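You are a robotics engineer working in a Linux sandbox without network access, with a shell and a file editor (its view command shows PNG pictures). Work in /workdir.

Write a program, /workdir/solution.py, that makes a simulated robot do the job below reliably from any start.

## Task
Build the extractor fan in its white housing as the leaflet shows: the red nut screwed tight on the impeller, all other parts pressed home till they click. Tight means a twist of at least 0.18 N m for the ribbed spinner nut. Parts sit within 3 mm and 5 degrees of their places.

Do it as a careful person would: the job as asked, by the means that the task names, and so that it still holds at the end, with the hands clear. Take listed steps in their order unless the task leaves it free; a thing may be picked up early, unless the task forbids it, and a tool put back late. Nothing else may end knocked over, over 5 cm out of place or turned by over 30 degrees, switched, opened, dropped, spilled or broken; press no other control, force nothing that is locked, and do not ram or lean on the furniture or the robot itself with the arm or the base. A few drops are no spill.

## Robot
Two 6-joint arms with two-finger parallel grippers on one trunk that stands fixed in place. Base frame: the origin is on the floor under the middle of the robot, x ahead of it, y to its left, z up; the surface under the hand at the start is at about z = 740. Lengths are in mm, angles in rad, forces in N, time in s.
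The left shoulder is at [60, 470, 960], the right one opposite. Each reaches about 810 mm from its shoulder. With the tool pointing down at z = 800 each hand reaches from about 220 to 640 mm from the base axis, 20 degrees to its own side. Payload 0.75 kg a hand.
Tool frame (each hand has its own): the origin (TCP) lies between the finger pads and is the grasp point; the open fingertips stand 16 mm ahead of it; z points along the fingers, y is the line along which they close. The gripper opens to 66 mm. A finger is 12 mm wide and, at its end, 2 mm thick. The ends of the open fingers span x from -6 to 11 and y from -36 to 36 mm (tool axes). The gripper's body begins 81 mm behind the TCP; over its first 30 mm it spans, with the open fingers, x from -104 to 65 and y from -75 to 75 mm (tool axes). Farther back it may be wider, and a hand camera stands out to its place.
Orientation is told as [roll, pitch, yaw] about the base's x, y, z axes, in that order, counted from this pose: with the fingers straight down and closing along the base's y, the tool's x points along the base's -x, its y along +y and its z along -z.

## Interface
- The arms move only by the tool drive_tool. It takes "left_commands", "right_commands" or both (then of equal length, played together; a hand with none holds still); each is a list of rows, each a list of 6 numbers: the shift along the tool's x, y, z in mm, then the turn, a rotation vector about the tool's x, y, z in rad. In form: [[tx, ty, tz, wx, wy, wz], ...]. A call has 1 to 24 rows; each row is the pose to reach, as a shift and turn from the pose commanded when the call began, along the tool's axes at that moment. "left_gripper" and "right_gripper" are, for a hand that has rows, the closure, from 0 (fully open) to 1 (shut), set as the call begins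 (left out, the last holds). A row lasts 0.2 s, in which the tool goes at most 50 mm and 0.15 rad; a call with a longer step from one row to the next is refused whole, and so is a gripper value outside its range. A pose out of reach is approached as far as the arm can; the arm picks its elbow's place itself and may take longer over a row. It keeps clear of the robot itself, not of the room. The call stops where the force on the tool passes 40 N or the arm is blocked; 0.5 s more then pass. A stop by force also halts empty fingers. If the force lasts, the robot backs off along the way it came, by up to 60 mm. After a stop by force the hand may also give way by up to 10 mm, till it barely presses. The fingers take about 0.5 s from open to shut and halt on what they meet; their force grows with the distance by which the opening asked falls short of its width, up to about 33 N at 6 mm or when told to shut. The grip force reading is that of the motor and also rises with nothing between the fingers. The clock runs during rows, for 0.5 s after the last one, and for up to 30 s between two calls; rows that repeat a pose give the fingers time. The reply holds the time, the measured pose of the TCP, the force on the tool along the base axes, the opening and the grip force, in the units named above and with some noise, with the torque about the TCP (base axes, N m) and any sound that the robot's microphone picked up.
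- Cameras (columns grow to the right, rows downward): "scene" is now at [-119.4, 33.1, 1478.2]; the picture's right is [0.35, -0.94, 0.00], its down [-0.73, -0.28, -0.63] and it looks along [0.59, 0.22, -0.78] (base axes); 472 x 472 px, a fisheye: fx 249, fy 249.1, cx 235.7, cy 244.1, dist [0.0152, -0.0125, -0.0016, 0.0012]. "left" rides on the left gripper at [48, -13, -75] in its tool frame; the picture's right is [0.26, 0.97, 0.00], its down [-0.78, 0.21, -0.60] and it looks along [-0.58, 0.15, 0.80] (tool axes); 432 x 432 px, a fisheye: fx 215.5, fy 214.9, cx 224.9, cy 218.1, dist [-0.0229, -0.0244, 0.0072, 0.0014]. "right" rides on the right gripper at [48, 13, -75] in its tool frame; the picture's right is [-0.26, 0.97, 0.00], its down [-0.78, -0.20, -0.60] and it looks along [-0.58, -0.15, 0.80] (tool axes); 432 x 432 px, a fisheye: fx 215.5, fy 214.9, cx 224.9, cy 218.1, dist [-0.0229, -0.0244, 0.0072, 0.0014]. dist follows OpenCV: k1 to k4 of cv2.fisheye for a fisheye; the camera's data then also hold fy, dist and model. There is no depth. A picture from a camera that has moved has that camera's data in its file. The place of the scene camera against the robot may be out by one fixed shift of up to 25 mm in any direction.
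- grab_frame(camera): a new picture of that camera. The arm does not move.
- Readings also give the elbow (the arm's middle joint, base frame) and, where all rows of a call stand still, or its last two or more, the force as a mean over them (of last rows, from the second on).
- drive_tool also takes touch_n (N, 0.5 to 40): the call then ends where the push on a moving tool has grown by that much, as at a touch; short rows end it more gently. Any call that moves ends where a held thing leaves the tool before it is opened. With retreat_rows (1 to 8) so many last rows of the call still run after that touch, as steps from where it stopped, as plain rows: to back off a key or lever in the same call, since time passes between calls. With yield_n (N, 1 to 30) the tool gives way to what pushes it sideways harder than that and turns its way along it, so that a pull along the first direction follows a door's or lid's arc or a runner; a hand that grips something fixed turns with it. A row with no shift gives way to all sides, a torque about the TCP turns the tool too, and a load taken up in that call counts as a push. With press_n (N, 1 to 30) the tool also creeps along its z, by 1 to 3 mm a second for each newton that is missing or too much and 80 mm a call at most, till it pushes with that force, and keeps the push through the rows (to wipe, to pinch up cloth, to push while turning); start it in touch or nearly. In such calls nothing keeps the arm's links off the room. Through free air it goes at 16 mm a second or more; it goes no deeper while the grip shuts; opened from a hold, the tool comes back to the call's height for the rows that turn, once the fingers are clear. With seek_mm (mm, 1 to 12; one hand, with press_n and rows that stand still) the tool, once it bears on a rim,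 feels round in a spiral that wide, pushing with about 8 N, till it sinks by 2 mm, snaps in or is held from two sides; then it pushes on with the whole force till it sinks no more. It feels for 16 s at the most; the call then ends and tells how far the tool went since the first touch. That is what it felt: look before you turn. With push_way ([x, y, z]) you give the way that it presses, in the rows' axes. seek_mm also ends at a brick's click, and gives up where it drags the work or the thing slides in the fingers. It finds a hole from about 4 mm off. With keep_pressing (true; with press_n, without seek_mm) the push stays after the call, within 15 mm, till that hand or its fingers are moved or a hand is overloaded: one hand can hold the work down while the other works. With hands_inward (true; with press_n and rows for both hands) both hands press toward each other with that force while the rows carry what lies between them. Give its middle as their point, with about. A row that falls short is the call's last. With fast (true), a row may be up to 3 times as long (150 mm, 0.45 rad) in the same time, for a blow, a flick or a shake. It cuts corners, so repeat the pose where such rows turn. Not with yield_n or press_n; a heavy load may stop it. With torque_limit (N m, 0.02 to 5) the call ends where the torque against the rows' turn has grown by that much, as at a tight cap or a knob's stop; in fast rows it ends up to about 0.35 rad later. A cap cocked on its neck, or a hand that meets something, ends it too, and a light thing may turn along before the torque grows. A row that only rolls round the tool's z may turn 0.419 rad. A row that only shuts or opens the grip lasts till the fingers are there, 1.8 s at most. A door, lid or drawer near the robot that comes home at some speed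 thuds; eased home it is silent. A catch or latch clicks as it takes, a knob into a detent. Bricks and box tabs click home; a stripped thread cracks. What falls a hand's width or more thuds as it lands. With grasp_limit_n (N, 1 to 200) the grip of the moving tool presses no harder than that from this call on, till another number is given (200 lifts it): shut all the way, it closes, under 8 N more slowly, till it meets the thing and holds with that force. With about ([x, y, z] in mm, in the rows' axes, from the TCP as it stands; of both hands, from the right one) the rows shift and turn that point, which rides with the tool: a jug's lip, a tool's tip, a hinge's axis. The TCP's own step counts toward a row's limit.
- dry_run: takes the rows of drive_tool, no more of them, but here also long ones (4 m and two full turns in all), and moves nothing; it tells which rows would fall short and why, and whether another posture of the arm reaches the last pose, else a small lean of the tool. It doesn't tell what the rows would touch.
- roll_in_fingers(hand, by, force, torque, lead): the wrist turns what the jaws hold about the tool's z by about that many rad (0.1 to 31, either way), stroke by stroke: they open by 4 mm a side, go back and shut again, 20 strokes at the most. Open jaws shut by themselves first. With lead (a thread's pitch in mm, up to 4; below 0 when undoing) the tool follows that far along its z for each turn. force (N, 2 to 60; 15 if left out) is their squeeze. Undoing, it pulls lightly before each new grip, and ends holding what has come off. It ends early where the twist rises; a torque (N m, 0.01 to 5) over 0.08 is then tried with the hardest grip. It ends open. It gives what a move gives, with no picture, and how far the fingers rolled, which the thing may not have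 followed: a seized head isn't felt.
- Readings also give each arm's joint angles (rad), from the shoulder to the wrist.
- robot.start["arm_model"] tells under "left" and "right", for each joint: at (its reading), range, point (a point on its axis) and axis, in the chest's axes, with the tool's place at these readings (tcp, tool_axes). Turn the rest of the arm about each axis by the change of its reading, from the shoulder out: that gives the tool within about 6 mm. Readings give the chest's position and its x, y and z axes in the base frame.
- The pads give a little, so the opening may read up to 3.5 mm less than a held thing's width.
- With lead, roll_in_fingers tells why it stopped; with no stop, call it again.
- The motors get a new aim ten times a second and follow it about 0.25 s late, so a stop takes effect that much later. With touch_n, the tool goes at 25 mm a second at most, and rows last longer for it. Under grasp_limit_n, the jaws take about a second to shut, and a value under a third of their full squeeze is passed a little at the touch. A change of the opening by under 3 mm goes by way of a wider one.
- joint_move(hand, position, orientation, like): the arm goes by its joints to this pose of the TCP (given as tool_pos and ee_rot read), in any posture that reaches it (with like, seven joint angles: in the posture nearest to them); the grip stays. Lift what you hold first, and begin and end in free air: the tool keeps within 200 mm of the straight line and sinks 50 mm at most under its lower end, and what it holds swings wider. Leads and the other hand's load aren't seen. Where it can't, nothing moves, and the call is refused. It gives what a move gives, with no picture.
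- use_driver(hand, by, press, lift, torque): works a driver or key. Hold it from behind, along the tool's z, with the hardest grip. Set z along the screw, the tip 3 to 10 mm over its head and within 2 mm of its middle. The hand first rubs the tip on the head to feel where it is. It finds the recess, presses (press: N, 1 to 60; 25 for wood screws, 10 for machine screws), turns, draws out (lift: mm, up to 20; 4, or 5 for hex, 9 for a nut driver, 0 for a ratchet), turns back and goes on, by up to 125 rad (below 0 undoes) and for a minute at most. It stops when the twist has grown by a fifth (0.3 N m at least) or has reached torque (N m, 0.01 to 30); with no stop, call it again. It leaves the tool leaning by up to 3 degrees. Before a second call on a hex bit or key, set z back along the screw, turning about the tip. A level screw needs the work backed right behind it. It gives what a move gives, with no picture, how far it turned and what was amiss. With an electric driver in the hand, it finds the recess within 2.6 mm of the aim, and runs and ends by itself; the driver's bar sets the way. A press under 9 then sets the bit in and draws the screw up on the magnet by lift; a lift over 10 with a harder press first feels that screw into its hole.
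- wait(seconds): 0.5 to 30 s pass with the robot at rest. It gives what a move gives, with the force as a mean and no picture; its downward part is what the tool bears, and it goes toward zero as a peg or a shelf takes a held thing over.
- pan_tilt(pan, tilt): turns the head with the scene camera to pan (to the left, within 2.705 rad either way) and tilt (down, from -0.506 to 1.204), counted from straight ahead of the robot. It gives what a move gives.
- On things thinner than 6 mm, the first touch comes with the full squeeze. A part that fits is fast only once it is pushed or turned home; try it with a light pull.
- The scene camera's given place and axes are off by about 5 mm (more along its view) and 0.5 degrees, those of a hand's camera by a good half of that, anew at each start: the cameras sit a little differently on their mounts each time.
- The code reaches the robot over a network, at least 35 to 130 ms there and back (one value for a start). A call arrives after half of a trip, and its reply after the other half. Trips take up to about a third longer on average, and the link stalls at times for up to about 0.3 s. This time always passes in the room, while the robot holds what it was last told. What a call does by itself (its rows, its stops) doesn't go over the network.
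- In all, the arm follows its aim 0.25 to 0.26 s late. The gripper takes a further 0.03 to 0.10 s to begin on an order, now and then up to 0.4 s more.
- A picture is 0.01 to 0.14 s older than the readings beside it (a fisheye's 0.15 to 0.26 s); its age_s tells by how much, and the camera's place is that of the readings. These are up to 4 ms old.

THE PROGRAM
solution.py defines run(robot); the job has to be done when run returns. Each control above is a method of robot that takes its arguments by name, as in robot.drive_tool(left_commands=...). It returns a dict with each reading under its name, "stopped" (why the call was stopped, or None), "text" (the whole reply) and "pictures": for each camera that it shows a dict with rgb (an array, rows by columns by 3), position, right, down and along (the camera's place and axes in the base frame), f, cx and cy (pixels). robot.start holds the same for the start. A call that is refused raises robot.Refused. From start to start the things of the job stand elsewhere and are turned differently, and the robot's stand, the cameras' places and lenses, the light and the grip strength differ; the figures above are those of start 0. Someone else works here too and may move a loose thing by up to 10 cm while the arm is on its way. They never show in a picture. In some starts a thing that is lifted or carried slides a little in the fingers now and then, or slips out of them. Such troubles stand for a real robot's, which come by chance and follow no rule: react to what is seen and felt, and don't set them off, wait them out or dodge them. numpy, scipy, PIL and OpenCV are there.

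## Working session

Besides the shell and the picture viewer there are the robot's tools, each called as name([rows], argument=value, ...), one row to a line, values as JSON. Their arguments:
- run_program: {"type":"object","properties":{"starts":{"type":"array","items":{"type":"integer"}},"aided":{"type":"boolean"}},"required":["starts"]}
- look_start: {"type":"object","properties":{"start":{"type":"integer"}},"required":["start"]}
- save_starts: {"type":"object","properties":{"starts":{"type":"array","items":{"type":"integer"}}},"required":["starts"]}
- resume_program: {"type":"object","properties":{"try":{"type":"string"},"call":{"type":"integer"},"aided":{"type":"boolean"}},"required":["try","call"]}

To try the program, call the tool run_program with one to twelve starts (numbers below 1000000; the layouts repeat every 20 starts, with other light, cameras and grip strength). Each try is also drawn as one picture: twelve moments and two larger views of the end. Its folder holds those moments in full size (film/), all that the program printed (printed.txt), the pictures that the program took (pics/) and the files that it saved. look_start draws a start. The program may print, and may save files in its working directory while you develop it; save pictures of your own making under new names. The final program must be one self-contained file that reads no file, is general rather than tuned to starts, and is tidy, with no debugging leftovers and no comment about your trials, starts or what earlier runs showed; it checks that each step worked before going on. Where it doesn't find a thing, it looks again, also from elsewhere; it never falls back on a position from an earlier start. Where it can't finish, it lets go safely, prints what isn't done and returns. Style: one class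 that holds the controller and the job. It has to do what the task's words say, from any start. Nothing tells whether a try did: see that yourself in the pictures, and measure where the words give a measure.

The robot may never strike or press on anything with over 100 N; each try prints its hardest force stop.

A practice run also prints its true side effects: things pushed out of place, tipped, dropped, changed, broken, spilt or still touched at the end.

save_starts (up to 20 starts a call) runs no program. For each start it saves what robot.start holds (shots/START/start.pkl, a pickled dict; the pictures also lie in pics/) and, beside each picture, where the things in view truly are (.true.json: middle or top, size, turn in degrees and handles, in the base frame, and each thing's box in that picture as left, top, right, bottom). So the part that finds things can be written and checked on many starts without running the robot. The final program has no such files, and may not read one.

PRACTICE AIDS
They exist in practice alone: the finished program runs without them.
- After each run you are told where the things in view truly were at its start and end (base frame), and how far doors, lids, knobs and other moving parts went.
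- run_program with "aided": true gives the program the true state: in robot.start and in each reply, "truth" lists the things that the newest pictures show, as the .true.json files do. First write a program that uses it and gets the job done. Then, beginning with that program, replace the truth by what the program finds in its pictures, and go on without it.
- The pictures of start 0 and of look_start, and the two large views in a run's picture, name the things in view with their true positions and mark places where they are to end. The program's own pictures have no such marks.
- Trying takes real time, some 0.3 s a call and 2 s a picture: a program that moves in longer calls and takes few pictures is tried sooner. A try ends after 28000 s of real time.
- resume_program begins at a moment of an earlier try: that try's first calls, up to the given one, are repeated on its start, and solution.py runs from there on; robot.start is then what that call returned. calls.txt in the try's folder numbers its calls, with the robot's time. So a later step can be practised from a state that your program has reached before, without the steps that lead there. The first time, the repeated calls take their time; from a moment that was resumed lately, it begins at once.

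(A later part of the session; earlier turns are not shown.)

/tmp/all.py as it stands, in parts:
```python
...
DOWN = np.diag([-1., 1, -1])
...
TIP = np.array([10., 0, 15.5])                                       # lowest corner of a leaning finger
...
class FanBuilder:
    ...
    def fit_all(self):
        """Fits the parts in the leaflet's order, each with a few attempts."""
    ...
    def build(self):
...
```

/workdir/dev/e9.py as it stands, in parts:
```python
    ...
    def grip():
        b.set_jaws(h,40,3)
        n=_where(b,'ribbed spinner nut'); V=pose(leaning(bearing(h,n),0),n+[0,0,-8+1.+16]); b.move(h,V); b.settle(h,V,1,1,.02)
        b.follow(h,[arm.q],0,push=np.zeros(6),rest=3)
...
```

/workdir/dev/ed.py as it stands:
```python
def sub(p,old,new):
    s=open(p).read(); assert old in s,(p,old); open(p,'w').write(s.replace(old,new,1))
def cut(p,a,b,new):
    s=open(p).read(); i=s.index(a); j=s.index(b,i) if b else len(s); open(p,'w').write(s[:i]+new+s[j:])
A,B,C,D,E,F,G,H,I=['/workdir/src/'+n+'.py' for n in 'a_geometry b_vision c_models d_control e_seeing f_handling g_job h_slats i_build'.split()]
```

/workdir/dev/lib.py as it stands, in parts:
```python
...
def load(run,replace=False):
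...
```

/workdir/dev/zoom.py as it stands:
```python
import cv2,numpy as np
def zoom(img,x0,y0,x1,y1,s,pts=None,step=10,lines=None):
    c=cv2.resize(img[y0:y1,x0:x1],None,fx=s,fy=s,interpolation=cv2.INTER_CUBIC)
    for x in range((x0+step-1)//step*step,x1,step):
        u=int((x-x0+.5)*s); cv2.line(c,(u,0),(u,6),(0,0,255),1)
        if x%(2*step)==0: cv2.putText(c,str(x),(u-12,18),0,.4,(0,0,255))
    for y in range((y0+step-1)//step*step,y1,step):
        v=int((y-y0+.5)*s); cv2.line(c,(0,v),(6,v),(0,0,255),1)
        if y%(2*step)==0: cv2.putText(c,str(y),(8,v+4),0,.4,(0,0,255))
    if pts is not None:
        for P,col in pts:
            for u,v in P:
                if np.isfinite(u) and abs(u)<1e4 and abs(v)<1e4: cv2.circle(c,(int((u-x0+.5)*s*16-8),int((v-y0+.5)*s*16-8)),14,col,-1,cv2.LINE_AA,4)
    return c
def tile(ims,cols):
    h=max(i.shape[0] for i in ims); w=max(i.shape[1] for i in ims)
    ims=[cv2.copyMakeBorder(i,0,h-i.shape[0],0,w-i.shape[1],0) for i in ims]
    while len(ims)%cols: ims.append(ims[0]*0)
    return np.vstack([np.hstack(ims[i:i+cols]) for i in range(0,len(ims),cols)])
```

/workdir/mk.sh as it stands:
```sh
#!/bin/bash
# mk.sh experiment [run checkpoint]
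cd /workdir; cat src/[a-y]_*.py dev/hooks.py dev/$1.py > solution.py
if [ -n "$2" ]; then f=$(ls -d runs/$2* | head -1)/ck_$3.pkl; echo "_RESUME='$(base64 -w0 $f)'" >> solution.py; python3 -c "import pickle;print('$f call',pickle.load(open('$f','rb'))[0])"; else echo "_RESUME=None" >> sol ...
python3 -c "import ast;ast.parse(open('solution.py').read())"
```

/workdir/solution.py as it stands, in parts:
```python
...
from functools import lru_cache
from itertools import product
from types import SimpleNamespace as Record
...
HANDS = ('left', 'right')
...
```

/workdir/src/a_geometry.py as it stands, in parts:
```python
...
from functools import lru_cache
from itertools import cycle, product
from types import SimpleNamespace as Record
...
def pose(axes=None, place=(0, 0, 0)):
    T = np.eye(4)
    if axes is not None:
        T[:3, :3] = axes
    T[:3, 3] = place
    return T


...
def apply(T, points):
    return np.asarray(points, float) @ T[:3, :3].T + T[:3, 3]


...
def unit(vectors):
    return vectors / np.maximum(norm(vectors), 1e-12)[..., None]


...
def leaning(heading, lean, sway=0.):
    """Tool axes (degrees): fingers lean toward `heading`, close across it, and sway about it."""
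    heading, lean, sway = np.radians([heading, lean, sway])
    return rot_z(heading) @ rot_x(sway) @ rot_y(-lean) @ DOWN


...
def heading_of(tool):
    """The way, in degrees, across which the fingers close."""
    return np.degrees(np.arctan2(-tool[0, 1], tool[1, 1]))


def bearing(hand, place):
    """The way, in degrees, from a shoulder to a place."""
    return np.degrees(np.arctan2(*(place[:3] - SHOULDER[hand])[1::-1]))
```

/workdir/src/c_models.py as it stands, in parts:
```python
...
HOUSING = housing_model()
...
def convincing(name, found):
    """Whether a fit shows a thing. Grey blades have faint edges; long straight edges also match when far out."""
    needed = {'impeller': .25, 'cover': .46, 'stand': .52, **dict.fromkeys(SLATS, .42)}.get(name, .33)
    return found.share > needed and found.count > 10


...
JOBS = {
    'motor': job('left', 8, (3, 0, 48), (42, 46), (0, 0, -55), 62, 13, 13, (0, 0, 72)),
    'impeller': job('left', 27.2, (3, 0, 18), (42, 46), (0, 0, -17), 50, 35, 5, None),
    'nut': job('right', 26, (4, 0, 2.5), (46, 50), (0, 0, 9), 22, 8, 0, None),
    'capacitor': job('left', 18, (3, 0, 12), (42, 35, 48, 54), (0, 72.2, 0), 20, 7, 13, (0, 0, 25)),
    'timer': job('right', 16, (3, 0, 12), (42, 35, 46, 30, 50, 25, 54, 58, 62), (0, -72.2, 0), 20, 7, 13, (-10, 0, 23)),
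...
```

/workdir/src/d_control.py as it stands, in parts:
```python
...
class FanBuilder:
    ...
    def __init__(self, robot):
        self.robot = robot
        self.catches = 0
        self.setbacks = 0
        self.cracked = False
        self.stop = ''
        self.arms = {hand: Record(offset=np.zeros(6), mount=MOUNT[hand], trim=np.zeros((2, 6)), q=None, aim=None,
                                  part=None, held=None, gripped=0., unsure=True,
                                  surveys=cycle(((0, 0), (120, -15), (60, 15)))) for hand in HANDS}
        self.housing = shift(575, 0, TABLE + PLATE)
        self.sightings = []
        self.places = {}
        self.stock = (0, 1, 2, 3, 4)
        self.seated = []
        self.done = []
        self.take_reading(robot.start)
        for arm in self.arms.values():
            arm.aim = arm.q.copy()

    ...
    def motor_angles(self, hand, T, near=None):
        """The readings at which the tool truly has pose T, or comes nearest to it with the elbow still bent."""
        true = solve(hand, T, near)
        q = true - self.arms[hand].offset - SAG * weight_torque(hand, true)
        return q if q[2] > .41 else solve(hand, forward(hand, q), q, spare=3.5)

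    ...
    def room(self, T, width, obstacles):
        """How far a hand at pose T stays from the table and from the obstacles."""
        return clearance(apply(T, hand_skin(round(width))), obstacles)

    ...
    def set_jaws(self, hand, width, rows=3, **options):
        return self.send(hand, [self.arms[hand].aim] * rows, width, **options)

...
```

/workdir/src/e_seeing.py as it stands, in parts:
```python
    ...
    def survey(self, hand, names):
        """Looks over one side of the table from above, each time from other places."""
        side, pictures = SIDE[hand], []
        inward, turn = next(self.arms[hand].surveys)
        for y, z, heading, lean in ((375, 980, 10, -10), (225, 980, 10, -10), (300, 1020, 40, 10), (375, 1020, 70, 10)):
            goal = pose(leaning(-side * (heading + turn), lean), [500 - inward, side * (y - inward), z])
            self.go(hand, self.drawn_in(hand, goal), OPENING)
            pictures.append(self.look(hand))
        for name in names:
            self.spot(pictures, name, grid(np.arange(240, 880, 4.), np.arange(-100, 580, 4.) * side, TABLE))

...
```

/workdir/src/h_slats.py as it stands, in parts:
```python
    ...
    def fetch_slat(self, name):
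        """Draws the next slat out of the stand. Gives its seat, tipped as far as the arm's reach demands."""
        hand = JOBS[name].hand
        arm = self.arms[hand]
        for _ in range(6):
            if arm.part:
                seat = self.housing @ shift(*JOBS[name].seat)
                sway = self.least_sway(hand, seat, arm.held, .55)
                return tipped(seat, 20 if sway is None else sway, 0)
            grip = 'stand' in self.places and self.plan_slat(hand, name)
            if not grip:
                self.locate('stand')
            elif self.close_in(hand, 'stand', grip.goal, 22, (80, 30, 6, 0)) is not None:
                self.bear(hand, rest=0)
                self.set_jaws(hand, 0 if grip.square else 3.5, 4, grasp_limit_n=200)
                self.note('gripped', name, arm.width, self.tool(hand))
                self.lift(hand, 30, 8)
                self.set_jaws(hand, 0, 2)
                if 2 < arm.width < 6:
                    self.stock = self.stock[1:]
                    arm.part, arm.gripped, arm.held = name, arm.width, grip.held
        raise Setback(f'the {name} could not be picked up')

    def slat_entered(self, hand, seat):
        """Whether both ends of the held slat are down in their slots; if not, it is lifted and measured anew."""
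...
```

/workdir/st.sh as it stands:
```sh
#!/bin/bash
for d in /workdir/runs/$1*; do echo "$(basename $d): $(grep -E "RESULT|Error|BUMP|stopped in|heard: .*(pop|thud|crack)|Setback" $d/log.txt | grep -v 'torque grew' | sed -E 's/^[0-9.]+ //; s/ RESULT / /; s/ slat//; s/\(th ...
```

```bash
cd /workdir/dev && cat > x.py <<'EOF'
from ed import *
sub(C,"'stand': .52","'stand': .44")
sub(D,"""unsure=True,
                                  surveys=cycle(((0, 0), (120, -15), (60, 15)))) for hand in HANDS}""","unsure=True, surveys=0) for hand in HANDS}")
sub(A,"import cycle, product","import product")
sub(E,"""        inward, turn = next(self.arms[hand].surveys)
""","""        inward, turn = ((0, 0), (120, -15), (60, 15))[self.arms[hand].surveys % 3]
        self.arms[hand].surveys += 1
""")
sub(H,"""                    arm.part, arm.gripped, arm.held = name, arm.width, grip.held
""","""                    arm.part, arm.gripped, arm.held = name, arm.width, grip.held
                else:
                    self.set_jaws(hand, 22)
""")
EOF
python3 x.py; cat > e18.py <<'EOF'
def experiment(b):
    for n in list(JOBS)[3:]: b.done.append(n)
    b.build() if not _RESUME else b.fit_all()
EOF
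cat > e19.py <<'EOF'
def experiment(b):
    for n in list(JOBS)[:6]: b.done.append(n)
    b.build() if not _RESUME else b.fit_all()
EOF
python3 names.py; cd ..; ./mk.sh e18
```

```text
unknown {'note'} unused methods {'build', '__init__'}
unused globals ['tilt_of', '_time']
```

run_program(starts=[1,3,5,13], aided=true)

```text
start 1: the program ran to its end; ended at 1219 s after 874 calls; force stops 0; side effects: none; picture: runs/044_start1/film.png
truly, at the start (base frame, mm): fan impeller middle [639.0, 191.0, 753.0], turned -70.0 degrees; fan motor middle [539.0, 215.0, 776.0], turned -96.0 degrees; ribbed spinner nut middle [489.0, -428.0, 748.0], turned -105.0 degrees; capacitor middle [532.0, -409.0, 752.0], turned -66.0 degrees; timer module middle [642.0, -398.0, 752.0], turned -55.0 degrees; switch module middle [712.0, -400.0, 752.0], turned -75.0 degrees; fan cover middle [529.0, -256.0, 761.0], turned -95.0 degrees; grille slat middle [536.0, 336.0, 760.0], turned -63.0 degrees; grille slat middle [561.0, 349.0, 760.0], turned -63.0 degrees; grille slat middle [586.0, 361.0, 760.0], turned -63.0 degrees; grille slat middle [610.0, 374.0, 760.0], turned -63.0 degrees; grille slat middle [635.0, 387.0, 760.0], turned -63.0 degrees; slat stand middle [586.0, 361.0, 748.0], turned -63.0 degrees
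truly, at the end (base frame, mm): fan impeller middle [581.0, 0.0, 801.0], turned 138.0 degrees; fan motor middle [580.0, 0.0, 786.0], turned 109.0 degrees; ribbed spinner nut middle [580.0, 0.0, 822.0], turned 67.0 degrees; capacitor middle [532.0, -409.0, 752.0], turned -66.0 degrees; timer module middle [642.0, -398.0, 752.0], turned -55.0 degrees; switch module middle [712.0, -400.0, 752.0], turned -75.0 degrees; fan cover middle [529.0, -256.0, 761.0], turned -95.0 degrees; grille slat middle [536.0, 336.0, 760.0], turned -63.0 degrees; grille slat middle [561.0, 349.0, 760.0], turned -63.0 degrees; grille slat middle [586.0, 361.0, 760.0], turned -63.0 degrees; grille slat middle [610.0, 374.0, 760.0], turned -63.0 degrees; grille slat middle [635.0, 387.0, 760.0], turned -63.0 degrees; slat stand middle [586.0, 361.0, 748.0], turned -63.0 degrees
Trying again: the nut is not tight.
The fan is built.

start 3: the program ran to its end; ended at 752 s after 497 calls; force stops 0; side effects: none; picture: runs/044_start3/film.png
truly, at the start (base frame, mm): fan impeller middle [550.0, 193.0, 753.0], turned -76.0 degrees; fan motor middle [397.0, 137.0, 776.0], turned -95.0 degrees; ribbed spinner nut middle [405.0, -409.0, 748.0], turned -70.0 degrees; capacitor middle [672.0, -396.0, 752.0], turned -99.0 degrees; timer module middle [498.0, -428.0, 752.0], turned -73.0 degrees; switch module middle [713.0, -339.0, 752.0], turned -69.0 degrees; fan cover middle [511.0, -204.0, 761.0], turned -104.0 degrees; grille slat middle [494.0, 354.0, 760.0], turned -103.0 degrees; grille slat middle [521.0, 348.0, 760.0], turned -103.0 degrees; grille slat middle [549.0, 342.0, 760.0], turned -103.0 degrees; grille slat middle [576.0, 336.0, 760.0], turned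 -103.0 degrees; grille slat middle [603.0, 330.0, 760.0], turned -103.0 degrees; slat stand middle [549.0, 342.0, 748.0], turned -103.0 degrees
truly, at the end (base frame, mm): fan impeller middle [580.0, 1.0, 801.0], turned -100.0 degrees; fan motor middle [580.0, 0.0, 786.0], turned -75.0 degrees; ribbed spinner nut middle [580.0, 0.0, 822.0], turned 81.0 degrees; capacitor middle [672.0, -396.0, 752.0], turned -99.0 degrees; timer module middle [498.0, -428.0, 752.0], turned -73.0 degrees; switch module middle [713.0, -339.0, 752.0], turned -69.0 degrees; fan cover middle [511.0, -204.0, 761.0], turned -104.0 degrees; grille slat middle [494.0, 354.0, 760.0], turned -103.0 degrees; grille slat middle [521.0, 348.0, 760.0], turned -103.0 degrees; grille slat middle [549.0, 342.0, 760.0], turned -103.0 degrees; grille slat middle [576.0, 336.0, 760.0], turned -103.0 degrees; grille slat middle [603.0, 330.0, 760.0], turned -103.0 degrees; slat stand middle [549.0, 342.0, 748.0], turned -103.0 degrees
The fan is built.

start 5: the program ran to its end; ended at 1036 s after 736 calls; force stops 1, the hardest at 40 N; side effects: none; picture: runs/044_start5/film.png
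truly, at the start (base frame, mm): fan impeller middle [561.0, 208.0, 753.0], turned -117.0 degrees; fan motor middle [459.0, 61.0, 776.0], turned -72.0 degrees; ribbed spinner nut middle [376.0, -372.0, 748.0], turned -111.0 degrees; timer module middle [757.0, -319.0, 752.0], turned -91.0 degrees; fan cover middle [523.0, -222.0, 761.0], turned -81.0 degrees; grille slat middle [554.0, 354.0, 760.0], turned -58.0 degrees; grille slat middle [577.0, 369.0, 760.0], turned -58.0 degrees; grille slat middle [601.0, 384.0, 760.0], turned -58.0 degrees; grille slat middle [625.0, 399.0, 760.0], turned -58.0 degrees; grille slat middle [649.0, 414.0, 760.0], turned -58.0 degrees; slat stand middle [601.0, 384.0, 748.0], turned -58.0 degrees
truly, at the end (base frame, mm): fan impeller middle [580.0, 0.0, 801.0], turned 90.0 degrees; ribbed spinner nut middle [580.0, 0.0, 822.0], turned 169.0 degrees; capacitor middle [532.0, -397.0, 752.0], turned -100.0 degrees; timer module middle [757.0, -319.0, 752.0], turned -91.0 degrees; fan cover middle [523.0, -222.0, 761.0], turned -81.0 degrees; grille slat middle [554.0, 354.0, 760.0], turned -58.0 degrees; grille slat middle [577.0, 369.0, 760.0], turned -58.0 degrees; grille slat middle [601.0, 384.0, 760.0], turned -58.0 degrees; grille slat middle [625.0, 399.0, 760.0], turned -58.0 degrees; grille slat middle [649.0, 414.0, 760.0], turned -58.0 degrees; slat stand middle [601.0, 384.0, 748.0], turned -58.0 degrees
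The fan is built.

start 13: the program ran to its end; ended at 876 s after 586 calls; force stops 0; side effects: none; picture: runs/044_start13/film.png
truly, at the start (base frame, mm): fan impeller middle [589.0, 184.0, 753.0], turned -110.0 degrees; fan motor middle [414.0, 83.0, 776.0], turned -106.0 degrees; ribbed spinner nut middle [404.0, -359.0, 748.0], turned -65.0 degrees; capacitor middle [604.0, -390.0, 752.0], turned -101.0 degrees; timer module middle [757.0, -377.0, 752.0], turned -82.0 degrees; switch module middle [725.0, -301.0, 752.0], turned -93.0 degrees; fan cover middle [540.0, -247.0, 761.0], turned -87.0 degrees; grille slat middle [451.0, 323.0, 760.0], turned -65.0 degrees; grille slat middle [477.0, 334.0, 760.0], turned -65.0 degrees; grille slat middle [502.0, 346.0, 760.0], turned -65.0 degrees; grille slat middle [528.0, 358.0, 760.0], turned -65.0 degrees; grille slat middle [553.0, 369.0, 760.0], turned -65.0 degrees; slat stand middle [502.0, 346.0, 748.0], turned -65.0 degrees
truly, at the end (base frame, mm): fan impeller middle [581.0, 0.0, 801.0], turned 159.0 degrees; fan motor middle [580.0, 0.0, 786.0], turned -155.0 degrees; ribbed spinner nut middle [580.0, 0.0, 822.0], turned -129.0 degrees; capacitor middle [604.0, -390.0, 752.0], turned -101.0 degrees; timer module middle [757.0, -377.0, 752.0], turned -82.0 degrees; switch module middle [725.0, -301.0, 752.0], turned -93.0 degrees; fan cover middle [540.0, -247.0, 761.0], turned -87.0 degrees; grille slat middle [451.0, 323.0, 760.0], turned -65.0 degrees; grille slat middle [477.0, 334.0, 760.0], turned -65.0 degrees; grille slat middle [502.0, 346.0, 760.0], turned -65.0 degrees; grille slat middle [528.0, 358.0, 760.0], turned -65.0 degrees; grille slat middle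 [553.0, 369.0, 760.0], turned -65.0 degrees; slat stand middle [502.0, 346.0, 748.0], turned -65.0 degrees
The fan is built.
```

```bash
cd /workdir; ./st.sh 044 | cut -c1-700
```

```text
044_start1: c120 motor 1;c174 impeller 1; c532 !! heard: pop; c564 !! heard: pop; c622 !! heard: pop;c705 Setback the nut is not tight;c871 nut 1;
044_start13: c132 motor 1;c183 impeller 1; c501 !! heard: pop; c528 !! heard: pop; c546 !! heard: pop; c555 !! heard: pop; c564 !! heard: pop;c583 nut 1;
044_start3: c124 motor 1;c169 impeller 1; c467 !! heard: pop;c494 nut 1;
044_start5: c121 motor 1;c175 impeller 1; c269 !! heard: pop; c503 !! heard: pop; c581 !! heard: pop; c598 !! heard: pop; c608 !! heard: pop; c618 !! heard: pop; c645 !! stopped in row 7 (right hand): the held thing left the tool; c655 !! heard: pop | stopped in row 7 (right hand): the force on the tool passed its limit at 40 N ; c680 !! heard: pop; c704 !! heard: pop;c733 nut 1;
```

```bash
cd /workdir; for s in 1 3 5 13; do echo == $s; grep -v -E "housing (left|right)|picture|calibrated| go |align|watch|spot|near|settled|truth|measure impeller|lower" runs/044_start$s/log.txt | tr -s ' ' | cut -c1-110 | sed -n '/checkpoint nutdown/,/RESULT nut/p' | grep -E "drag|heard|stopped|Setback|measure nut|nutdown" | cut -c1-90 | head -48; done
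```

```text
== 1
677.0 c431 checkpoint nutdown
686.4 c440 drag False 10.28 n-56 m-89 i-57 D33 z815.0
697.1 c447 drag False 12.48 n-102 m-89 i-54 D-13 z815.0
708.2 c454 drag False 12.59 n-146 m-89 i-54 D-57 z815.0
718.3 c461 drag False 12.46 n168 m-89 i-54 D-103 z815.0
725.8 c467 drag False 12.46 n168 m-89 i-54 D-103 z815.0
734.5 c474 drag False 12.82 n123 m-89 i-54 D-148 z815.0
744.5 c481 drag False 12.83 n79 m-89 i-54 D168 z815.0
754.6 c488 drag False 12.78 n33 m-89 i-54 D122 z814.0
764.8 c495 drag False 12.94 n-10 m-89 i-54 D79 z814.0
772.0 c501 drag False 12.94 n-10 m-89 i-54 D79 z814.0
777.1 c507 drag False 12.94 n-10 m-89 i-54 D79 z814.0
789.0 c517 drag False 13.44 n-56 m-89 i-54 D33 z814.0
802.1 c529 drag True 80.26 n-85 m-89 i-54 D4 z814.0
 c532 !! heard: pop
 c534 !! heard: snap
813.8 c538 drag True 78.62 n-99 m-91 i-56 D-8 z814.0
823.8 c547 drag True 77.23 n-101 m-92 i-57 D-9 z814.0
834.5 c556 drag True 76.70 n-101 m-92 i-58 D-9 z814.0
 c564 !! heard: pop
851.7 c569 drag True 76.70 n-130 m-115 i-81 D-15 z814.0
 c576 !! heard: snap
876.1 c588 drag True 67.16 n-140 m-120 i-86 D-20 z814.0
891.2 c600 drag True 64.79 n-146 m-123 i-89 D-23 z814.0
901.2 c609 drag True 63.75 n-147 m-123 i-90 D-24 z814.0
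911.0 c618 drag True 52.46 n-159 m-136 i-102 D-23 z814.0
 c622 !! heard: pop
 c623 !! heard: snap
922.3 c627 drag True 49.74 n-163 m-139 i-106 D-24 z814.0
939.9 c641 drag True 45.56 n-166 m-142 i-109 D-24 z814.0
950.8 c650 drag True 28.38 n177 m-158 i-125 D-25 z814.0
961.0 c659 drag True 26.75 n176 m-160 i-127 D-24 z814.0
971.4 c668 drag True 23.48 n173 m-163 i-130 D-24 z814.0
981.2 c677 drag True 22.52 n171 m-164 i-131 D-25 z814.0
991.4 c686 drag True 21.48 n170 m-165 i-132 D-25 z814.0
1001.5 c695 drag True 20.42 n169 m-166 i-133 D-25 z814.0
1011.4 c704 drag True 19.35 n168 m-167 i-134 D-25 z814.0
1013.5 c705 Setback the nut is not tight
1025.1 c715 measure nut 0.71 34 [ 0.52 -0.37 -0.19 0.09 0.05 -0. ] T[ 0.5 -0.4 8.8 0.1 0. 
1026.5 c716 checkpoint nutdown
1037.9 c726 drag False 13.77 n168 m-167 i-135 D-25 z814.0
1049.7 c734 drag False 13.12 n167 m-168 i-135 D-25 z814.0
1060.1 c741 drag False 12.79 n167 m-168 i-136 D-25 z814.0
1067.2 c747 drag False 12.79 n167 m-168 i-136 D-25 z814.0
1078.2 c756 drag False 11.88 n166 m-169 i-136 D-25 z814.0
1090.8 c767 drag True 79.04 n165 m-170 i-137 D-25 z814.0
1101.1 c776 drag True 55.65 n141 m166 i-162 D-25 z814.0
1112.4 c785 drag True 52.54 n131 m156 i-172 D-25 z814.0
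== 3
641.6 c406 checkpoint nutdown
653.5 c415 drag False -24.67 n-56 m-73 i-53 D17 z815.0
665.5 c426 drag True 64.64 n-85 m-73 i-68 D-12 z815.0
676.4 c435 drag True 28.39 n-105 m-73 i-53 D-32 z815.0
686.6 c444 drag True 4.35 n-135 m-73 i-77 D-62 z815.0
697.2 c453 drag True 4.01 n-160 m-73 i-77 D-87 z815.0
707.3 c462 drag True 11.30 n170 m-73 i-70 D-117 z815.0
 c467 !! heard: pop
 c468 !! heard: snap
718.4 c471 drag True 12.04 n141 m-74 i-69 D-145 z814.0
728.9 c480 drag True 16.15 n118 m-74 i-65 D-168 z814.0
739.5 c489 drag True -18.62 n81 m-75 i-100 D156 z814.0
742.3 c493 measure nut 0.52 22 [-0.06 -0.09 -0.13 -0.05 0.02 -0. ] T[-0.1 -0.1 8.9 -0. 0. 
== 5
704.2 c449 checkpoint nutdown
712.4 c457 drag False 15.00 n-57 m-117 i-105 D60 z815.0
721.5 c465 drag False 10.70 n-101 m-117 i-110 D16 z815.0
732.0 c472 drag False 12.19 n-148 m-117 i-108 D-31 z815.0
739.1 c478 drag False 12.19 n-148 m-117 i-105 D-31 z815.0
743.9 c484 drag False 12.19 n-148 m-117 i-105 D-31 z815.0
755.1 c494 drag False 12.39 n167 m-117 i-105 D-76 z815.0
761.9 c500 drag False 12.39 n167 m-117 i-103 D-76 z815.0
 c503 !! heard: pop
770.1 c507 drag False 12.39 n112 m-141 i-126 D-107 z816.0
 c517 !! heard: snap
795.3 c526 drag False 12.39 n112 m-139 i-121 D-109 z815.0
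805.5 c535 drag False -6.19 n35 m-139 i-140 D174 z814.0
812.4 c543 drag True 80.00 n35 m-139 i-139 D174 z814.0
821.0 c552 drag True 78.80 n6 m-140 i-140 D146 z814.0
826.7 c558 drag True 78.80 n6 m-140 i-140 D146 z814.0
837.4 c569 drag True 78.50 n-17 m-140 i-140 D123 z814.0
843.5 c575 drag True 78.50 n-17 m-140 i-146 D123 z814.0
 c581 !! heard: pop
 c582 !! heard: snap
853.8 c585 drag True 52.51 n-50 m-143 i-171 D93 z814.0
864.2 c594 drag True 49.56 n-70 m-146 i-174 D76 z814.0
 c598 !! heard: pop
 c599 !! heard: snap
873.5 c603 drag True 33.33 n-99 m-161 i170 D62 z814.0
 c608 !! heard: pop
 c609 !! heard: snap
884.3 c613 drag True 30.05 n-102 m-165 i166 D63 z814.0
 c618 !! heard: pop
 c619 !! heard: snap
894.2 c622 drag True 5.87 n-126 m171 i142 D63 z814.0
905.8 c631 drag True 0.76 n-132 m167 i137 D61 z814.0
915.8 c640 drag True 0.76 n-146 m159 i129 D55 z814.0
 c645 !! stopped in row 7 (right hand): the held thing left the tool; the commanded pose i
928.8 c650 drag True 0.76 n-149 m156 i126 D55 z814.0
 c655 !! heard: pop | stopped in row 7 (right hand): the force on the tool passed its limi
940.6 c660 drag True 0.76 n-159 m149 i118 D52 z814.0
 c670 !! heard: snap
 c680 !! heard: pop
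968.4 c684 drag True 0.76 n-169 m138 i107 D53 z814.0
 c694 !! heard: snap
 c704 !! heard: pop
998.2 c708 drag True 0.76 n-174 m132 i101 D54 z814.0
 c716 !! heard: snap
1023.5 c728 drag True -10.27 n169 m121 i90 D48 z814.0
1026.5 c732 measure nut 0.44 17 [ 0.13 0.21 -0.24 0. 0.03 -0. ] T[ 0.1 0.2 8.8 0. 0. -0. ]
== 13
667.0 c422 checkpoint nutdown
678.5 c431 drag False 7.54 n-56 m-64 i-112 D8 z815.0
689.0 c438 drag False 8.57 n-102 m-64 i-111 D-38 z815.0
699.5 c445 drag False 9.07 n-146 m-64 i-110 D-82 z815.0
709.8 c452 drag False 12.71 n168 m-64 i-106 D-128 z815.0
720.1 c459 drag False 10.38 n124 m-64 i-109 D-172 z815.0
730.7 c466 drag False 10.66 n80 m-64 i-108 D144 z814.0
741.2 c473 drag False 10.97 n33 m-64 i-108 D97 z814.0
751.5 c480 drag False 10.76 n-9 m-64 i-108 D55 z814.0
762.3 c487 drag False 9.63 n-22 m-65 i-109 D43 z814.0
773.2 c494 drag False 8.94 n-22 m-66 i-110 D44 z814.0
 c501 !! heard: pop
 c502 !! heard: snap
785.8 c506 drag True 61.83 n-49 m-83 i-128 D34 z814.0
795.4 c515 drag True 60.19 n-57 m-84 i-129 D27 z814.0
804.8 c524 drag True 58.70 n-58 m-85 i-130 D27 z814.0
 c528 !! heard: pop
 c529 !! heard: snap
814.1 c533 drag True 44.47 n-73 m-100 i-145 D27 z814.0
824.5 c542 drag True 29.35 n-89 m-115 i-161 D26 z814.0
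 c546 !! heard: pop
 c547 !! heard: snap
834.5 c551 drag True 26.25 n-93 m-118 i-164 D25 z814.0
 c555 !! heard: pop
 c556 !! heard: snap
844.5 c560 drag True 19.70 n-98 m-124 i-170 D26 z814.0
 c564 !! heard: pop
 c565 !! heard: snap
854.0 c569 drag True 16.00 n-103 m-129 i-175 D26 z814.0
864.0 c578 drag True -10.59 n-129 m-155 i159 D26 z814.0
866.7 c582 measure nut 0.56 22 [ 0.26 0.05 -0.21 -0.03 -0. 0. ] T[ 0.3 0. 8.8 -0. -0. 0. ]
```

```bash
cd /workdir/dev && cat > t38.py <<'EOF'
from lib import *
import re
run=sys.argv[1]
P,d=load(run); R=d['replies']
L=open(glob.glob(f'/workdir/runs/{run}*')[0]+'/log.txt').read().split('\n')
off=int(sys.argv[2]) if len(sys.argv)>2 else 0
def mz(c):
    r=R[c-1-off][2]; A=Rotation.from_euler('xyz',r['right_ee_rot']).as_matrix()@DOWN
    return np.array(r['right_moment'])@A[:,2]/-A[2,2], r['right_moment'][2], np.array(r['right_force']), heading_of(pose(A))-42
for i,l in enumerate(L):
    m=re.match(r'\S+ c(\d+) stroke (\w+) (\w+) (\S+) (\[.*\]) (\d)',l)
    if m and m[3]=='True':
        c=int(m[1]); nxt=next((x for x in L[i+1:i+9] if ' drag ' in x),'')
        a,b=mz(c-1),mz(c)
        print(c,m[2][0],'w',m[4],'twist %.2f -> %.2f  Mz %.2f -> %.2f turn %.0f -> %.0f F'%(a[0],b[0],a[1],b[1],a[3],b[3]),b[2],m[5],m[6],(R[c-1-off][2]['stopped'] or '')[:12],' '.join(nxt.split()[5:9]))
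T=[r for k,kw,r in R if r.get('truth')][-3]['truth']
print([t for t in T if 'nut' in t['name']][:1])
EOF
python3 t38.py 044_start13 | tail -32 | cut -c1-330
```

```text
368 F w 23.50 twist -0.04 -> 0.07  Mz -0.09 -> 0.18 turn 35 -> -29 F [-11.6 -15.4   3.6] [ 2.    0.07 -0.15] 1  
372 F w 23.50 twist -0.18 -> 0.14  Mz -0.09 -> 0.13 turn 35 -> -30 F [-11.2 -14.9   3.2] [ 2.64 -0.09  1.12] 1  
380 F w 23.50 twist -0.06 -> 0.01  Mz 0.15 -> 0.14 turn 35 -> -29 F [-12.  -15.9   3.9] [ 2.6   0.02 -0.32] 1  
384 F w 23.50 twist 0.00 -> 0.04  Mz -0.13 -> 0.16 turn 34 -> -29 F [-11.1 -15.4   2.8] [ 2.83 -0.04 -0.65] 1  
388 F w 23.50 twist -0.07 -> 0.07  Mz 0.04 -> 0.17 turn 35 -> -29 F [-11.7 -14.9   3.7] [ 2.96  0.16 -0.28] 1  
392 F w 23.50 twist -0.04 -> 0.04  Mz -0.07 -> 0.14 turn 35 -> -29 F [-12.2 -15.5   4.2] [ 2.57  0.01 -0.42] 1  
396 F w 23.50 twist -0.11 -> 0.02  Mz -0.03 -> 0.18 turn 35 -> -30 F [-10.2 -13.8   2.9] [ 2.53 -0.19  0.26] 1  
400 F w 23.50 twist -0.03 -> 0.10  Mz -0.11 -> 0.14 turn 35 -> -29 F [-10.6 -14.5   2.3] [ 2.57  0.07 -1.1 ] 1  
404 F w 23.50 twist -0.04 -> 0.03  Mz 0.14 -> 0.16 turn 35 -> -29 F [-12.3 -15.8   4.3] [3.08 0.14 0.06] 1  
408 F w 23.50 twist 0.04 -> 0.09  Mz -0.14 -> 0.18 turn 35 -> -29 F [-10.6 -14.8   3.5] [ 2.44 -0.06  0.48] 1  
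412 F w 23.50 twist 0.08 -> 0.00  Mz 0.04 -> 0.17 turn 35 -> -29 F [-10.3 -14.8   3.1] [ 2.86  0.07 -0.55] 1  
416 F w 23.50 twist -0.16 -> 0.11  Mz -0.10 -> 0.15 turn 35 -> -29 F [-10.2 -14.4   2.7] [ 2.48  0.05 -0.05] 1  
427 F w 23.50 twist 0.01 -> 0.04  Mz -0.03 -> 0.11 turn 35 -> -29 F [ -9.2 -11.6   3.8] [ 2.43  0.06 -0.24] 1  n-56 m-64 i-112 D8
434 F w 23.50 twist -0.16 -> 0.01  Mz 0.02 -> 0.13 turn 35 -> -29 F [-11.5 -14.7   3.9] [ 2.5   0.09 -0.42] 1  n-102 m-64 i-111 D-38
441 F w 23.50 twist -0.18 -> 0.09  Mz -0.07 -> 0.16 turn 35 -> -29 F [-10.4 -14.5   3.5] [ 2.89  0.23 -0.33] 1  n-146 m-64 i-110 D-82
448 F w 23.50 twist -0.02 -> 0.10  Mz -0.04 -> 0.13 turn 35 -> -29 F [-11.4 -14.9   4.1] [2.81 0.01 0.05] 1  n168 m-64 i-106 D-128
455 F w 23.50 twist -0.15 -> 0.04  Mz -0.09 -> 0.13 turn 35 -> -29 F [-13.5 -17.6   4.4] [ 2.47  0.06 -0.43] 1  n124 m-64 i-109 D-172
462 F w 23.50 twist -0.04 -> 0.03  Mz 0.14 -> 0.11 turn 35 -> -29 F [-13.1 -15.6   3.4] [3.6  0.12 1.14] 1  n80 m-64 i-108 D144
469 F w 23.50 twist -0.13 -> 0.08  Mz -0.10 -> 0.16 turn 35 -> -29 F [-10.9 -15.4   3.5] [ 2.93 -0.   -0.51] 1  n33 m-64 i-108 D97
476 F w 23.50 twist -0.03 -> 0.02  Mz 0.04 -> 0.21 turn 35 -> -29 F [ -9.9 -13.7   2.6] [ 2.66 -0.09  0.76] 1  n-9 m-64 i-108 D55
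483 F w 24.40 twist -0.04 -> 0.07  Mz 0.00 -> 0.14 turn 35 -> -29 F [-10.8 -14.7   2.6] [ 2.47 -0.3   0.47] 1  n-22 m-65 i-109 D43
490 F w 24.10 twist -0.02 -> 0.09  Mz -0.05 -> 0.10 turn 35 -> -29 F [ -8.6 -12.8   3.1] [ 3.64 -0.15  0.15] 1  n-22 m-66 i-110 D44
502 T w 23.50 twist -0.01 -> -0.22  Mz 0.00 -> 0.30 turn -0 -> -29 F [ -7.4 -11.4   2.8] [ 2.49  0.1  -0.1 ] 1  n-49 m-83 i-128 D34
511 T w 23.00 twist 0.03 -> 0.05  Mz 0.01 -> 0.20 turn -0 -> -29 F [-13.3 -15.8   6.1] [ 0.47 -0.45  0.08] 1  n-57 m-84 i-129 D27
520 T w 23.00 twist -0.13 -> -0.06  Mz 0.06 -> 0.25 turn -0 -> -29 F [-11.7 -15.5   5.3] [ 1.29 -0.37  0.11] 1  n-58 m-85 i-130 D27
529 T w 24.40 twist 0.08 -> -0.08  Mz -0.01 -> 0.25 turn -0 -> -29 F [ -9.2 -14.    3.9] [ 0.3  -0.55  1.09] 1  n-73 m-100 i-145 D27
538 T w 23.80 twist 0.10 -> -0.13  Mz 0.01 -> 0.29 turn -0 -> -29 F [ -5.8 -10.4   3.6] [ 3.9  -0.05  0.97] 1  n-89 m-115 i-161 D26
547 T w 23.80 twist 0.10 -> -0.15  Mz 0.02 -> 0.27 turn -0 -> -28 F [-4.8 -9.8  3. ] [2.74 0.09 0.35] 1  n-93 m-118 i-164 D25
556 T w 23.20 twist 0.11 -> -0.09  Mz -0.03 -> 0.26 turn -0 -> -29 F [-10.6 -13.7   5.9] [ 2.24 -0.12  0.96] 1  n-98 m-124 i-170 D26
565 T w 23.00 twist 0.03 -> -0.17  Mz 0.06 -> 0.24 turn -0 -> -29 F [-10.6 -12.8   3.5] [ 2.34 -0.26  0.82] 1  n-103 m-129 i-175 D26
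574 T w 24.10 twist -0.08 -> -0.17  Mz 0.06 -> 0.28 turn 0 -> -29 F [ -5.2 -10.2   3.4] [4.58 0.41 1.86] 1  n-129 m-155 i159 D26
[{'name': 'ribbed spinner nut', 'centre': [580.0, 0.0, 822.0], 'size': [26.0, 26.0, 16.0], 'yaw': -129.0, 'tilt': 0, 'foot_top_z': [814.0, 830.0]}]
```

```bash
cd /workdir/dev && python3 t38.py 044_start1/ 2>/dev/null| tail -1; sed -i "s/runs\/{run}\*')\[0\]+/runs\/{run}')[0]+/" t38.py; python3 t38.py 044_start1 | tail -42 | head -30 | cut -c1-170; echo; python3 t38.py 044_start3 | tail -11 | head -10 | cut -c1-170
```

```text
450 F w 23.40 twist -0.04 -> 0.16  Mz -0.12 -> 0.12 turn 35 -> -28 F [-11.9 -15.8   4.8] [2.05 0.83 1.69] 1  n-146 m-89 i-54 D-57
457 F w 23.40 twist -0.04 -> 0.00  Mz -0.03 -> 0.22 turn 35 -> -28 F [-12.5 -17.1   4.3] [2.94 1.03 3.04] 1  n168 m-89 i-54 D-103
470 F w 23.40 twist 0.02 -> 0.06  Mz 0.17 -> 0.17 turn 35 -> -28 F [ -5.9 -12.1   2.5] [2.21 0.63 0.53] 1  n123 m-89 i-54 D-148
477 F w 23.60 twist -0.04 -> 0.18  Mz 0.13 -> 0.21 turn 35 -> -27 F [ -7.8 -13.2   2. ] [2.01 1.05 2.84] 1  n79 m-89 i-54 D168
484 F w 23.40 twist -0.07 -> -0.06  Mz -0.16 -> 0.26 turn 35 -> -28 F [-12.4 -16.    2.6] [2.48 0.92 1.82] 1  n33 m-89 i-54 D122
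491 F w 23.60 twist -0.09 -> 0.15  Mz -0.02 -> 0.23 turn 35 -> -27 F [ -7.2 -10.4   1.5] [3.08 1.12 1.18] 1  n-10 m-89 i-54 D79
513 F w 23.60 twist -0.11 -> -0.01  Mz 0.13 -> 0.25 turn 35 -> -28 F [-10.9 -15.2   3.4] [3.94 1.41 3.41] 1  n-56 m-89 i-54 D33
525 T w 24.70 twist -0.04 -> 0.13  Mz -0.01 -> 0.28 turn 1 -> -28 F [ -8.  -12.4   7. ] [1.06 0.76 1.12] 1  n-85 m-89 i-54 D4
534 T w 23.00 twist -0.07 -> -0.13  Mz -0.02 -> 0.10 turn 1 -> -27 F [-1.6 -3.2  5.6] [2.25 0.98 1.69] 1  n-99 m-91 i-56 D-8
543 T w 23.00 twist 0.05 -> 0.09  Mz 0.00 -> 0.27 turn 1 -> -27 F [ -9.9 -14.3   6.5] [2.67 1.04 1.29] 1  n-101 m-92 i-57 D-9
552 T w 23.20 twist -0.00 -> -0.02  Mz 0.05 -> 0.33 turn 1 -> -28 F [-10.9 -14.1   7.2] [ 0.47  0.39 -0.02] 1  n-101 m-92 i-58 D-9
565 T w 24.30 twist 0.17 -> 0.05  Mz 0.00 -> 0.27 turn 1 -> -27 F [-10.1 -13.2   6.3] [3.92 0.33 2.02] 0  n-130 m-115 i-81 D-15
584 T w 23.80 twist -0.08 -> -0.11  Mz 0.06 -> 0.28 turn 1 -> -27 F [ -9.6 -14.7   6.3] [-0.62  0.34 -0.75] 1  n-140 m-120 i-86 D-20
596 T w 23.00 twist -0.03 -> -0.08  Mz 0.04 -> 0.28 turn 1 -> -27 F [-11.1 -14.8   6.5] [ 2.51  1.   -0.92] 1  n-146 m-123 i-89 D-23
605 T w 23.00 twist -0.03 -> 0.01  Mz 0.12 -> 0.31 turn 1 -> -27 F [-10.4 -15.2   4.9] [1.74 0.78 1.79] 1  n-147 m-123 i-90 D-24
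614 T w 24.30 twist 0.14 -> -0.00  Mz 0.14 -> 0.27 turn 1 -> -27 F [-10.9 -14.8   6.9] [ 0.44  0.47 -0.65] 1  n-159 m-136 i-102 D-23
623 T w 24.50 twist -0.01 -> 0.11  Mz -0.06 -> 0.27 turn 1 -> -27 F [-11.4 -15.4   6.7] [-2.15 -0.04  0.4 ] 1  n-163 m-139 i-106 D-24
637 T w 24.70 twist -0.11 -> -0.18  Mz 0.02 -> 0.36 turn 2 -> -27 F [-11.4 -15.1   6.6] [1.4  0.48 0.46] 1  n-166 m-142 i-109 D-24
646 T w 23.90 twist 0.07 -> -0.07  Mz -0.04 -> 0.29 turn 1 -> -27 F [ -9.3 -14.1   6.1] [0.12 0.25 1.65] 1  n177 m-158 i-125 D-25
655 T w 23.80 twist -0.15 -> -0.05  Mz 0.00 -> 0.29 turn 2 -> -28 F [-10.6 -15.8   7.5] [-0.67  0.1   0.01] 1  n176 m-160 i-127 D-24
664 T w 23.60 twist -0.07 -> -0.13  Mz 0.06 -> 0.33 turn 2 -> -27 F [-11.  -15.2   6.8] [-0.43  0.38  0.06] 1  n173 m-163 i-130 D-24
673 T w 23.40 twist -0.13 -> -0.05  Mz 0.01 -> 0.31 turn 2 -> -28 F [-11.  -15.4   5.5] [0.94 0.62 0.85] 1  n171 m-164 i-131 D-25
682 T w 23.20 twist -0.11 -> -0.12  Mz 0.04 -> 0.34 turn 2 -> -27 F [-11.2 -15.7   5.4] [1.3  0.84 0.31] 1  n170 m-165 i-132 D-25
691 T w 23.20 twist -0.06 -> -0.04  Mz 0.10 -> 0.28 turn 2 -> -27 F [-10.1 -14.4   7.9] [1.82 0.84 0.4 ] 1  n169 m-166 i-133 D-25
700 T w 23.20 twist 0.02 -> -0.08  Mz 0.10 -> 0.27 turn 1 -> -27 F [ -9.7 -13.7   7. ] [0.37 0.53 0.  ] 1  n168 m-167 i-134 D-25
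722 F w 23.40 twist -0.08 -> 0.03  Mz 0.16 -> 0.17 turn 35 -> -28 F [ -9.4 -12.8   3.9] [ 2.    0.82 -1.36] 1  n168 m-167 i-135 D-25
730 F w 23.90 twist -0.05 -> 0.14  Mz 0.02 -> 0.24 turn 35 -> -28 F [-11.5 -15.6   4.4] [ 0.23  0.75 -1.79] 1  n167 m-168 i-135 D-25
737 F w 23.60 twist 0.01 -> 0.25  Mz -0.15 -> 0.11 turn 35 -> -28 F [ -9.1 -12.6   4.2] [-0.12  0.35 -0.98] 1  n167 m-168 i-136 D-25
752 F w 23.60 twist 0.01 -> 0.15  Mz -0.11 -> 0.22 turn 35 -> -28 F [-12.4 -14.9   3.9] [ 1.45  0.57 -0.5 ] 1  n166 m-169 i-136 D-25
763 T w 23.20 twist -0.01 -> -0.00  Mz 0.00 -> 0.27 turn 2 -> -27 F [-11.1 -15.9   6.7] [2.53 1.06 1.6 ] 1  n165 m-170 i-137 D-25

400 F w 23.50 twist -0.07 -> -0.01  Mz 0.15 -> 0.23 turn 31 -> -32 F [-11.4 -14.    5.2] [ 2.32  0.1  -1.62] 1  
411 F w 23.50 twist -0.09 -> 0.10  Mz 0.18 -> 0.21 turn 31 -> -32 F [ -9.4 -12.9   2.6] [2.89 0.47 0.71] 1  n-56 m-73 i-53 D17
422 T w 24.30 twist -0.22 -> -0.06  Mz 0.07 -> 0.29 turn -4 -> -32 F [-3.3 -8.   4.3] [ 1.1  -0.09 -0.93] 1  n-85 m-73 i-68 D-12
431 T w 23.00 twist 0.16 -> 0.17  Mz 0.00 -> 0.19 turn -4 -> -33 F [ -8.3 -11.1   6.4] [ 0.24 -0.28  0.51] 1  n-105 m-73 i-53 D-32
440 T w 24.00 twist 0.10 -> -0.02  Mz 0.07 -> 0.26 turn -4 -> -32 F [-3.7 -6.9  3.4] [ 1.1  -0.14 -1.75] 1  n-135 m-73 i-77 D-62
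449 T w 24.00 twist 0.22 -> 0.14  Mz 0.05 -> 0.25 turn -4 -> -32 F [ -6.1 -10.3   5.1] [1.23 0.13 0.27] 1  n-160 m-73 i-77 D-87
458 T w 22.70 twist -0.11 -> 0.10  Mz 0.01 -> 0.21 turn -3 -> -32 F [-1.6 -4.6  3.5] [2.38 0.28 0.56] 1  n170 m-73 i-70 D-117
467 T w 24.30 twist -0.13 -> 0.11  Mz -0.01 -> 0.19 turn -4 -> -32 F [ -7.4 -12.3   5.4] [ 1.99 -0.14  0.38] 0  n141 m-74 i-69 D-145
476 T w 23.00 twist 0.12 -> 0.13  Mz -0.03 -> 0.24 turn -4 -> -32 F [ -7.5 -12.    6.3] [2.53 0.31 0.23] 1  n118 m-74 i-65 D-168
485 T w 23.20 twist -0.10 -> 0.10  Mz 0.07 -> 0.26 turn -4 -> -32 F [-5.9 -9.1  4.4] [-1.48 -0.34 -3.92] 1  n81 m-75 i-100 D156
```

```bash
cd /workdir/dev && cat > t39.py <<'EOF'
from lib import *
for run in ('044_start13','044_start5','044_start3'):
    P,d=load(run); b=d['b']; h='right'
    for z in (9,):
      axis=apply(b.housing,[0,0,z+2])
      for lean in (46,50,53):
        o=[]
        for t in (-44,-38,-32,0,32,38,44):
            axes=leaning(bearing(h,axis)+t,lean); T=pose(axes, axis + 4 * unit(axes[:, 2] * [1, 1, 0]) - axes @ TIP)
            q=b.motor_angles(h,T); o.append('%d: e%.2f w%.2f r%.2f room%.0f'%(t,q[2],q[4],q[3],b.room(T,35,[(x,b.housing) for x in HOUSING.posts+HOUSING.bodies])))
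        print(run[4:],lean,' | '.join(o))
    print('offset',np.degrees(b.arms[h].offset))
EOF
python3 t39.py; for s in 1 3 5 13; do echo "$s: $(grep -c 'stroke False True' ../runs/044_start$s/log.txt) ok, $(grep -c 'stroke False False' ../runs/044_start$s/log.txt) skipped"; done; grep -B1 "stroke False False" ../runs/044_start1/log.txt | grep gripped | cut -c1-70 | head -8
```

```text
start13 46 -44: e0.41 w1.06 r-0.72 room24 | -38: e0.58 w0.92 r-0.71 room23 | -32: e0.73 w0.78 r-0.70 room19 | 0: e1.00 w0.38 r0.00 room18 | 32: e0.73 w0.78 r0.71 room18 | 38: e0.58 w0.92 r0.72 room20 | 44: e0.41 w1.06 r0.73 room22
start13 50 -44: e0.48 w1.01 r-0.82 room17 | -38: e0.69 w0.85 r-0.84 room17 | -32: e0.83 w0.71 r-0.85 room17 | 0: e1.09 w0.25 r0.00 room11 | 32: e0.83 w0.71 r0.86 room11 | 38: e0.69 w0.85 r0.85 room17 | 44: e0.48 w1.01 r0.83 room17
start13 53 -44: e0.57 w0.96 r-0.91 room14 | -38: e0.76 w0.81 r-0.95 room13 | -32: e0.88 w0.68 r-0.97 room11 | 0: e1.14 w0.15 r0.00 room7 | 32: e0.88 w0.68 r0.98 room11 | 38: e0.76 w0.81 r0.95 room12 | 44: e0.57 w0.96 r0.92 room13
offset [ 0.33 -0.64  0.1  -0.28  0.16  4.03]
start5 46 -44: e0.41 w1.04 r-0.68 room24 | -38: e0.64 w0.88 r-0.68 room23 | -32: e0.77 w0.75 r-0.67 room19 | 0: e1.03 w0.35 r0.05 room18 | 32: e0.77 w0.75 r0.76 room18 | 38: e0.64 w0.88 r0.78 room20 | 44: e0.41 w1.04 r0.77 room22
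start5 50 -44: e0.55 w0.97 r-0.80 room17 | -38: e0.73 w0.82 r-0.82 room17 | -32: e0.86 w0.68 r-0.82 room17 | 0: e1.11 w0.22 r0.05 room11 | 32: e0.86 w0.68 r0.91 room11 | 38: e0.73 w0.82 r0.91 room17 | 44: e0.55 w0.97 r0.89 room17
start5 53 -44: e0.62 w0.93 r-0.89 room14 | -38: e0.79 w0.78 r-0.92 room13 | -32: e0.91 w0.65 r-0.95 room11 | 0: e1.16 w0.12 r0.05 room7 | 32: e0.91 w0.65 r1.04 room11 | 38: e0.79 w0.78 r1.01 room12 | 44: e0.62 w0.93 r0.98 room13
offset [ 0.87 -0.32  0.13 -2.59  1.1   0.24]
start3 46 -44: e0.41 w1.05 r-0.71 room24 | -38: e0.62 w0.89 r-0.71 room23 | -32: e0.76 w0.76 r-0.70 room19 | 0: e1.02 w0.36 r0.01 room18 | 32: e0.76 w0.76 r0.73 room18 | 38: e0.62 w0.89 r0.74 room20 | 44: e0.41 w1.05 r0.74 room22
start3 50 -44: e0.54 w0.98 r-0.82 room17 | -38: e0.73 w0.82 r-0.84 room17 | -32: e0.85 w0.69 r-0.85 room17 | 0: e1.11 w0.23 r0.01 room11 | 32: e0.85 w0.69 r0.88 room11 | 38: e0.73 w0.82 r0.87 room17 | 44: e0.54 w0.98 r0.85 room17
start3 53 -44: e0.61 w0.94 r-0.91 room14 | -38: e0.79 w0.79 r-0.95 room13 | -32: e0.91 w0.66 r-0.97 room11 | 0: e1.16 w0.13 r0.01 room7 | 32: e0.91 w0.66 r1.00 room10 | 38: e0.79 w0.79 r0.98 room12 | 44: e0.61 w0.94 r0.94 room13
offset [-0.49 -0.36  0.02 -0.84  0.94 -0.91]
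1: 52 ok, 10 skipped
3: 39 ok, 4 skipped
5: 45 ok, 12 skipped
13: 50 ok, 1 skipped
299.5 c226 gripped 24.70 [1.51 3.94 7.02]
321.1 c237 gripped 20.70 [2.34 7.51 8.98]
354.7 c256 gripped 25.20 [ 0.71  2.09 -2.93]
513.4 c341 gripped 23.90 [2.24 6.1  6.54]
608.0 c388 gripped 25.20 [ 0.97  2.67 -3.1 ]
666.0 c419 gripped 25.20 [ 0.14  0.97 -3.28]
723.5 c463 gripped 25.20 [ 0.28  1.71 -1.27]
769.9 c497 gripped 25.00 [-0.07  0.69 -1.64]
```

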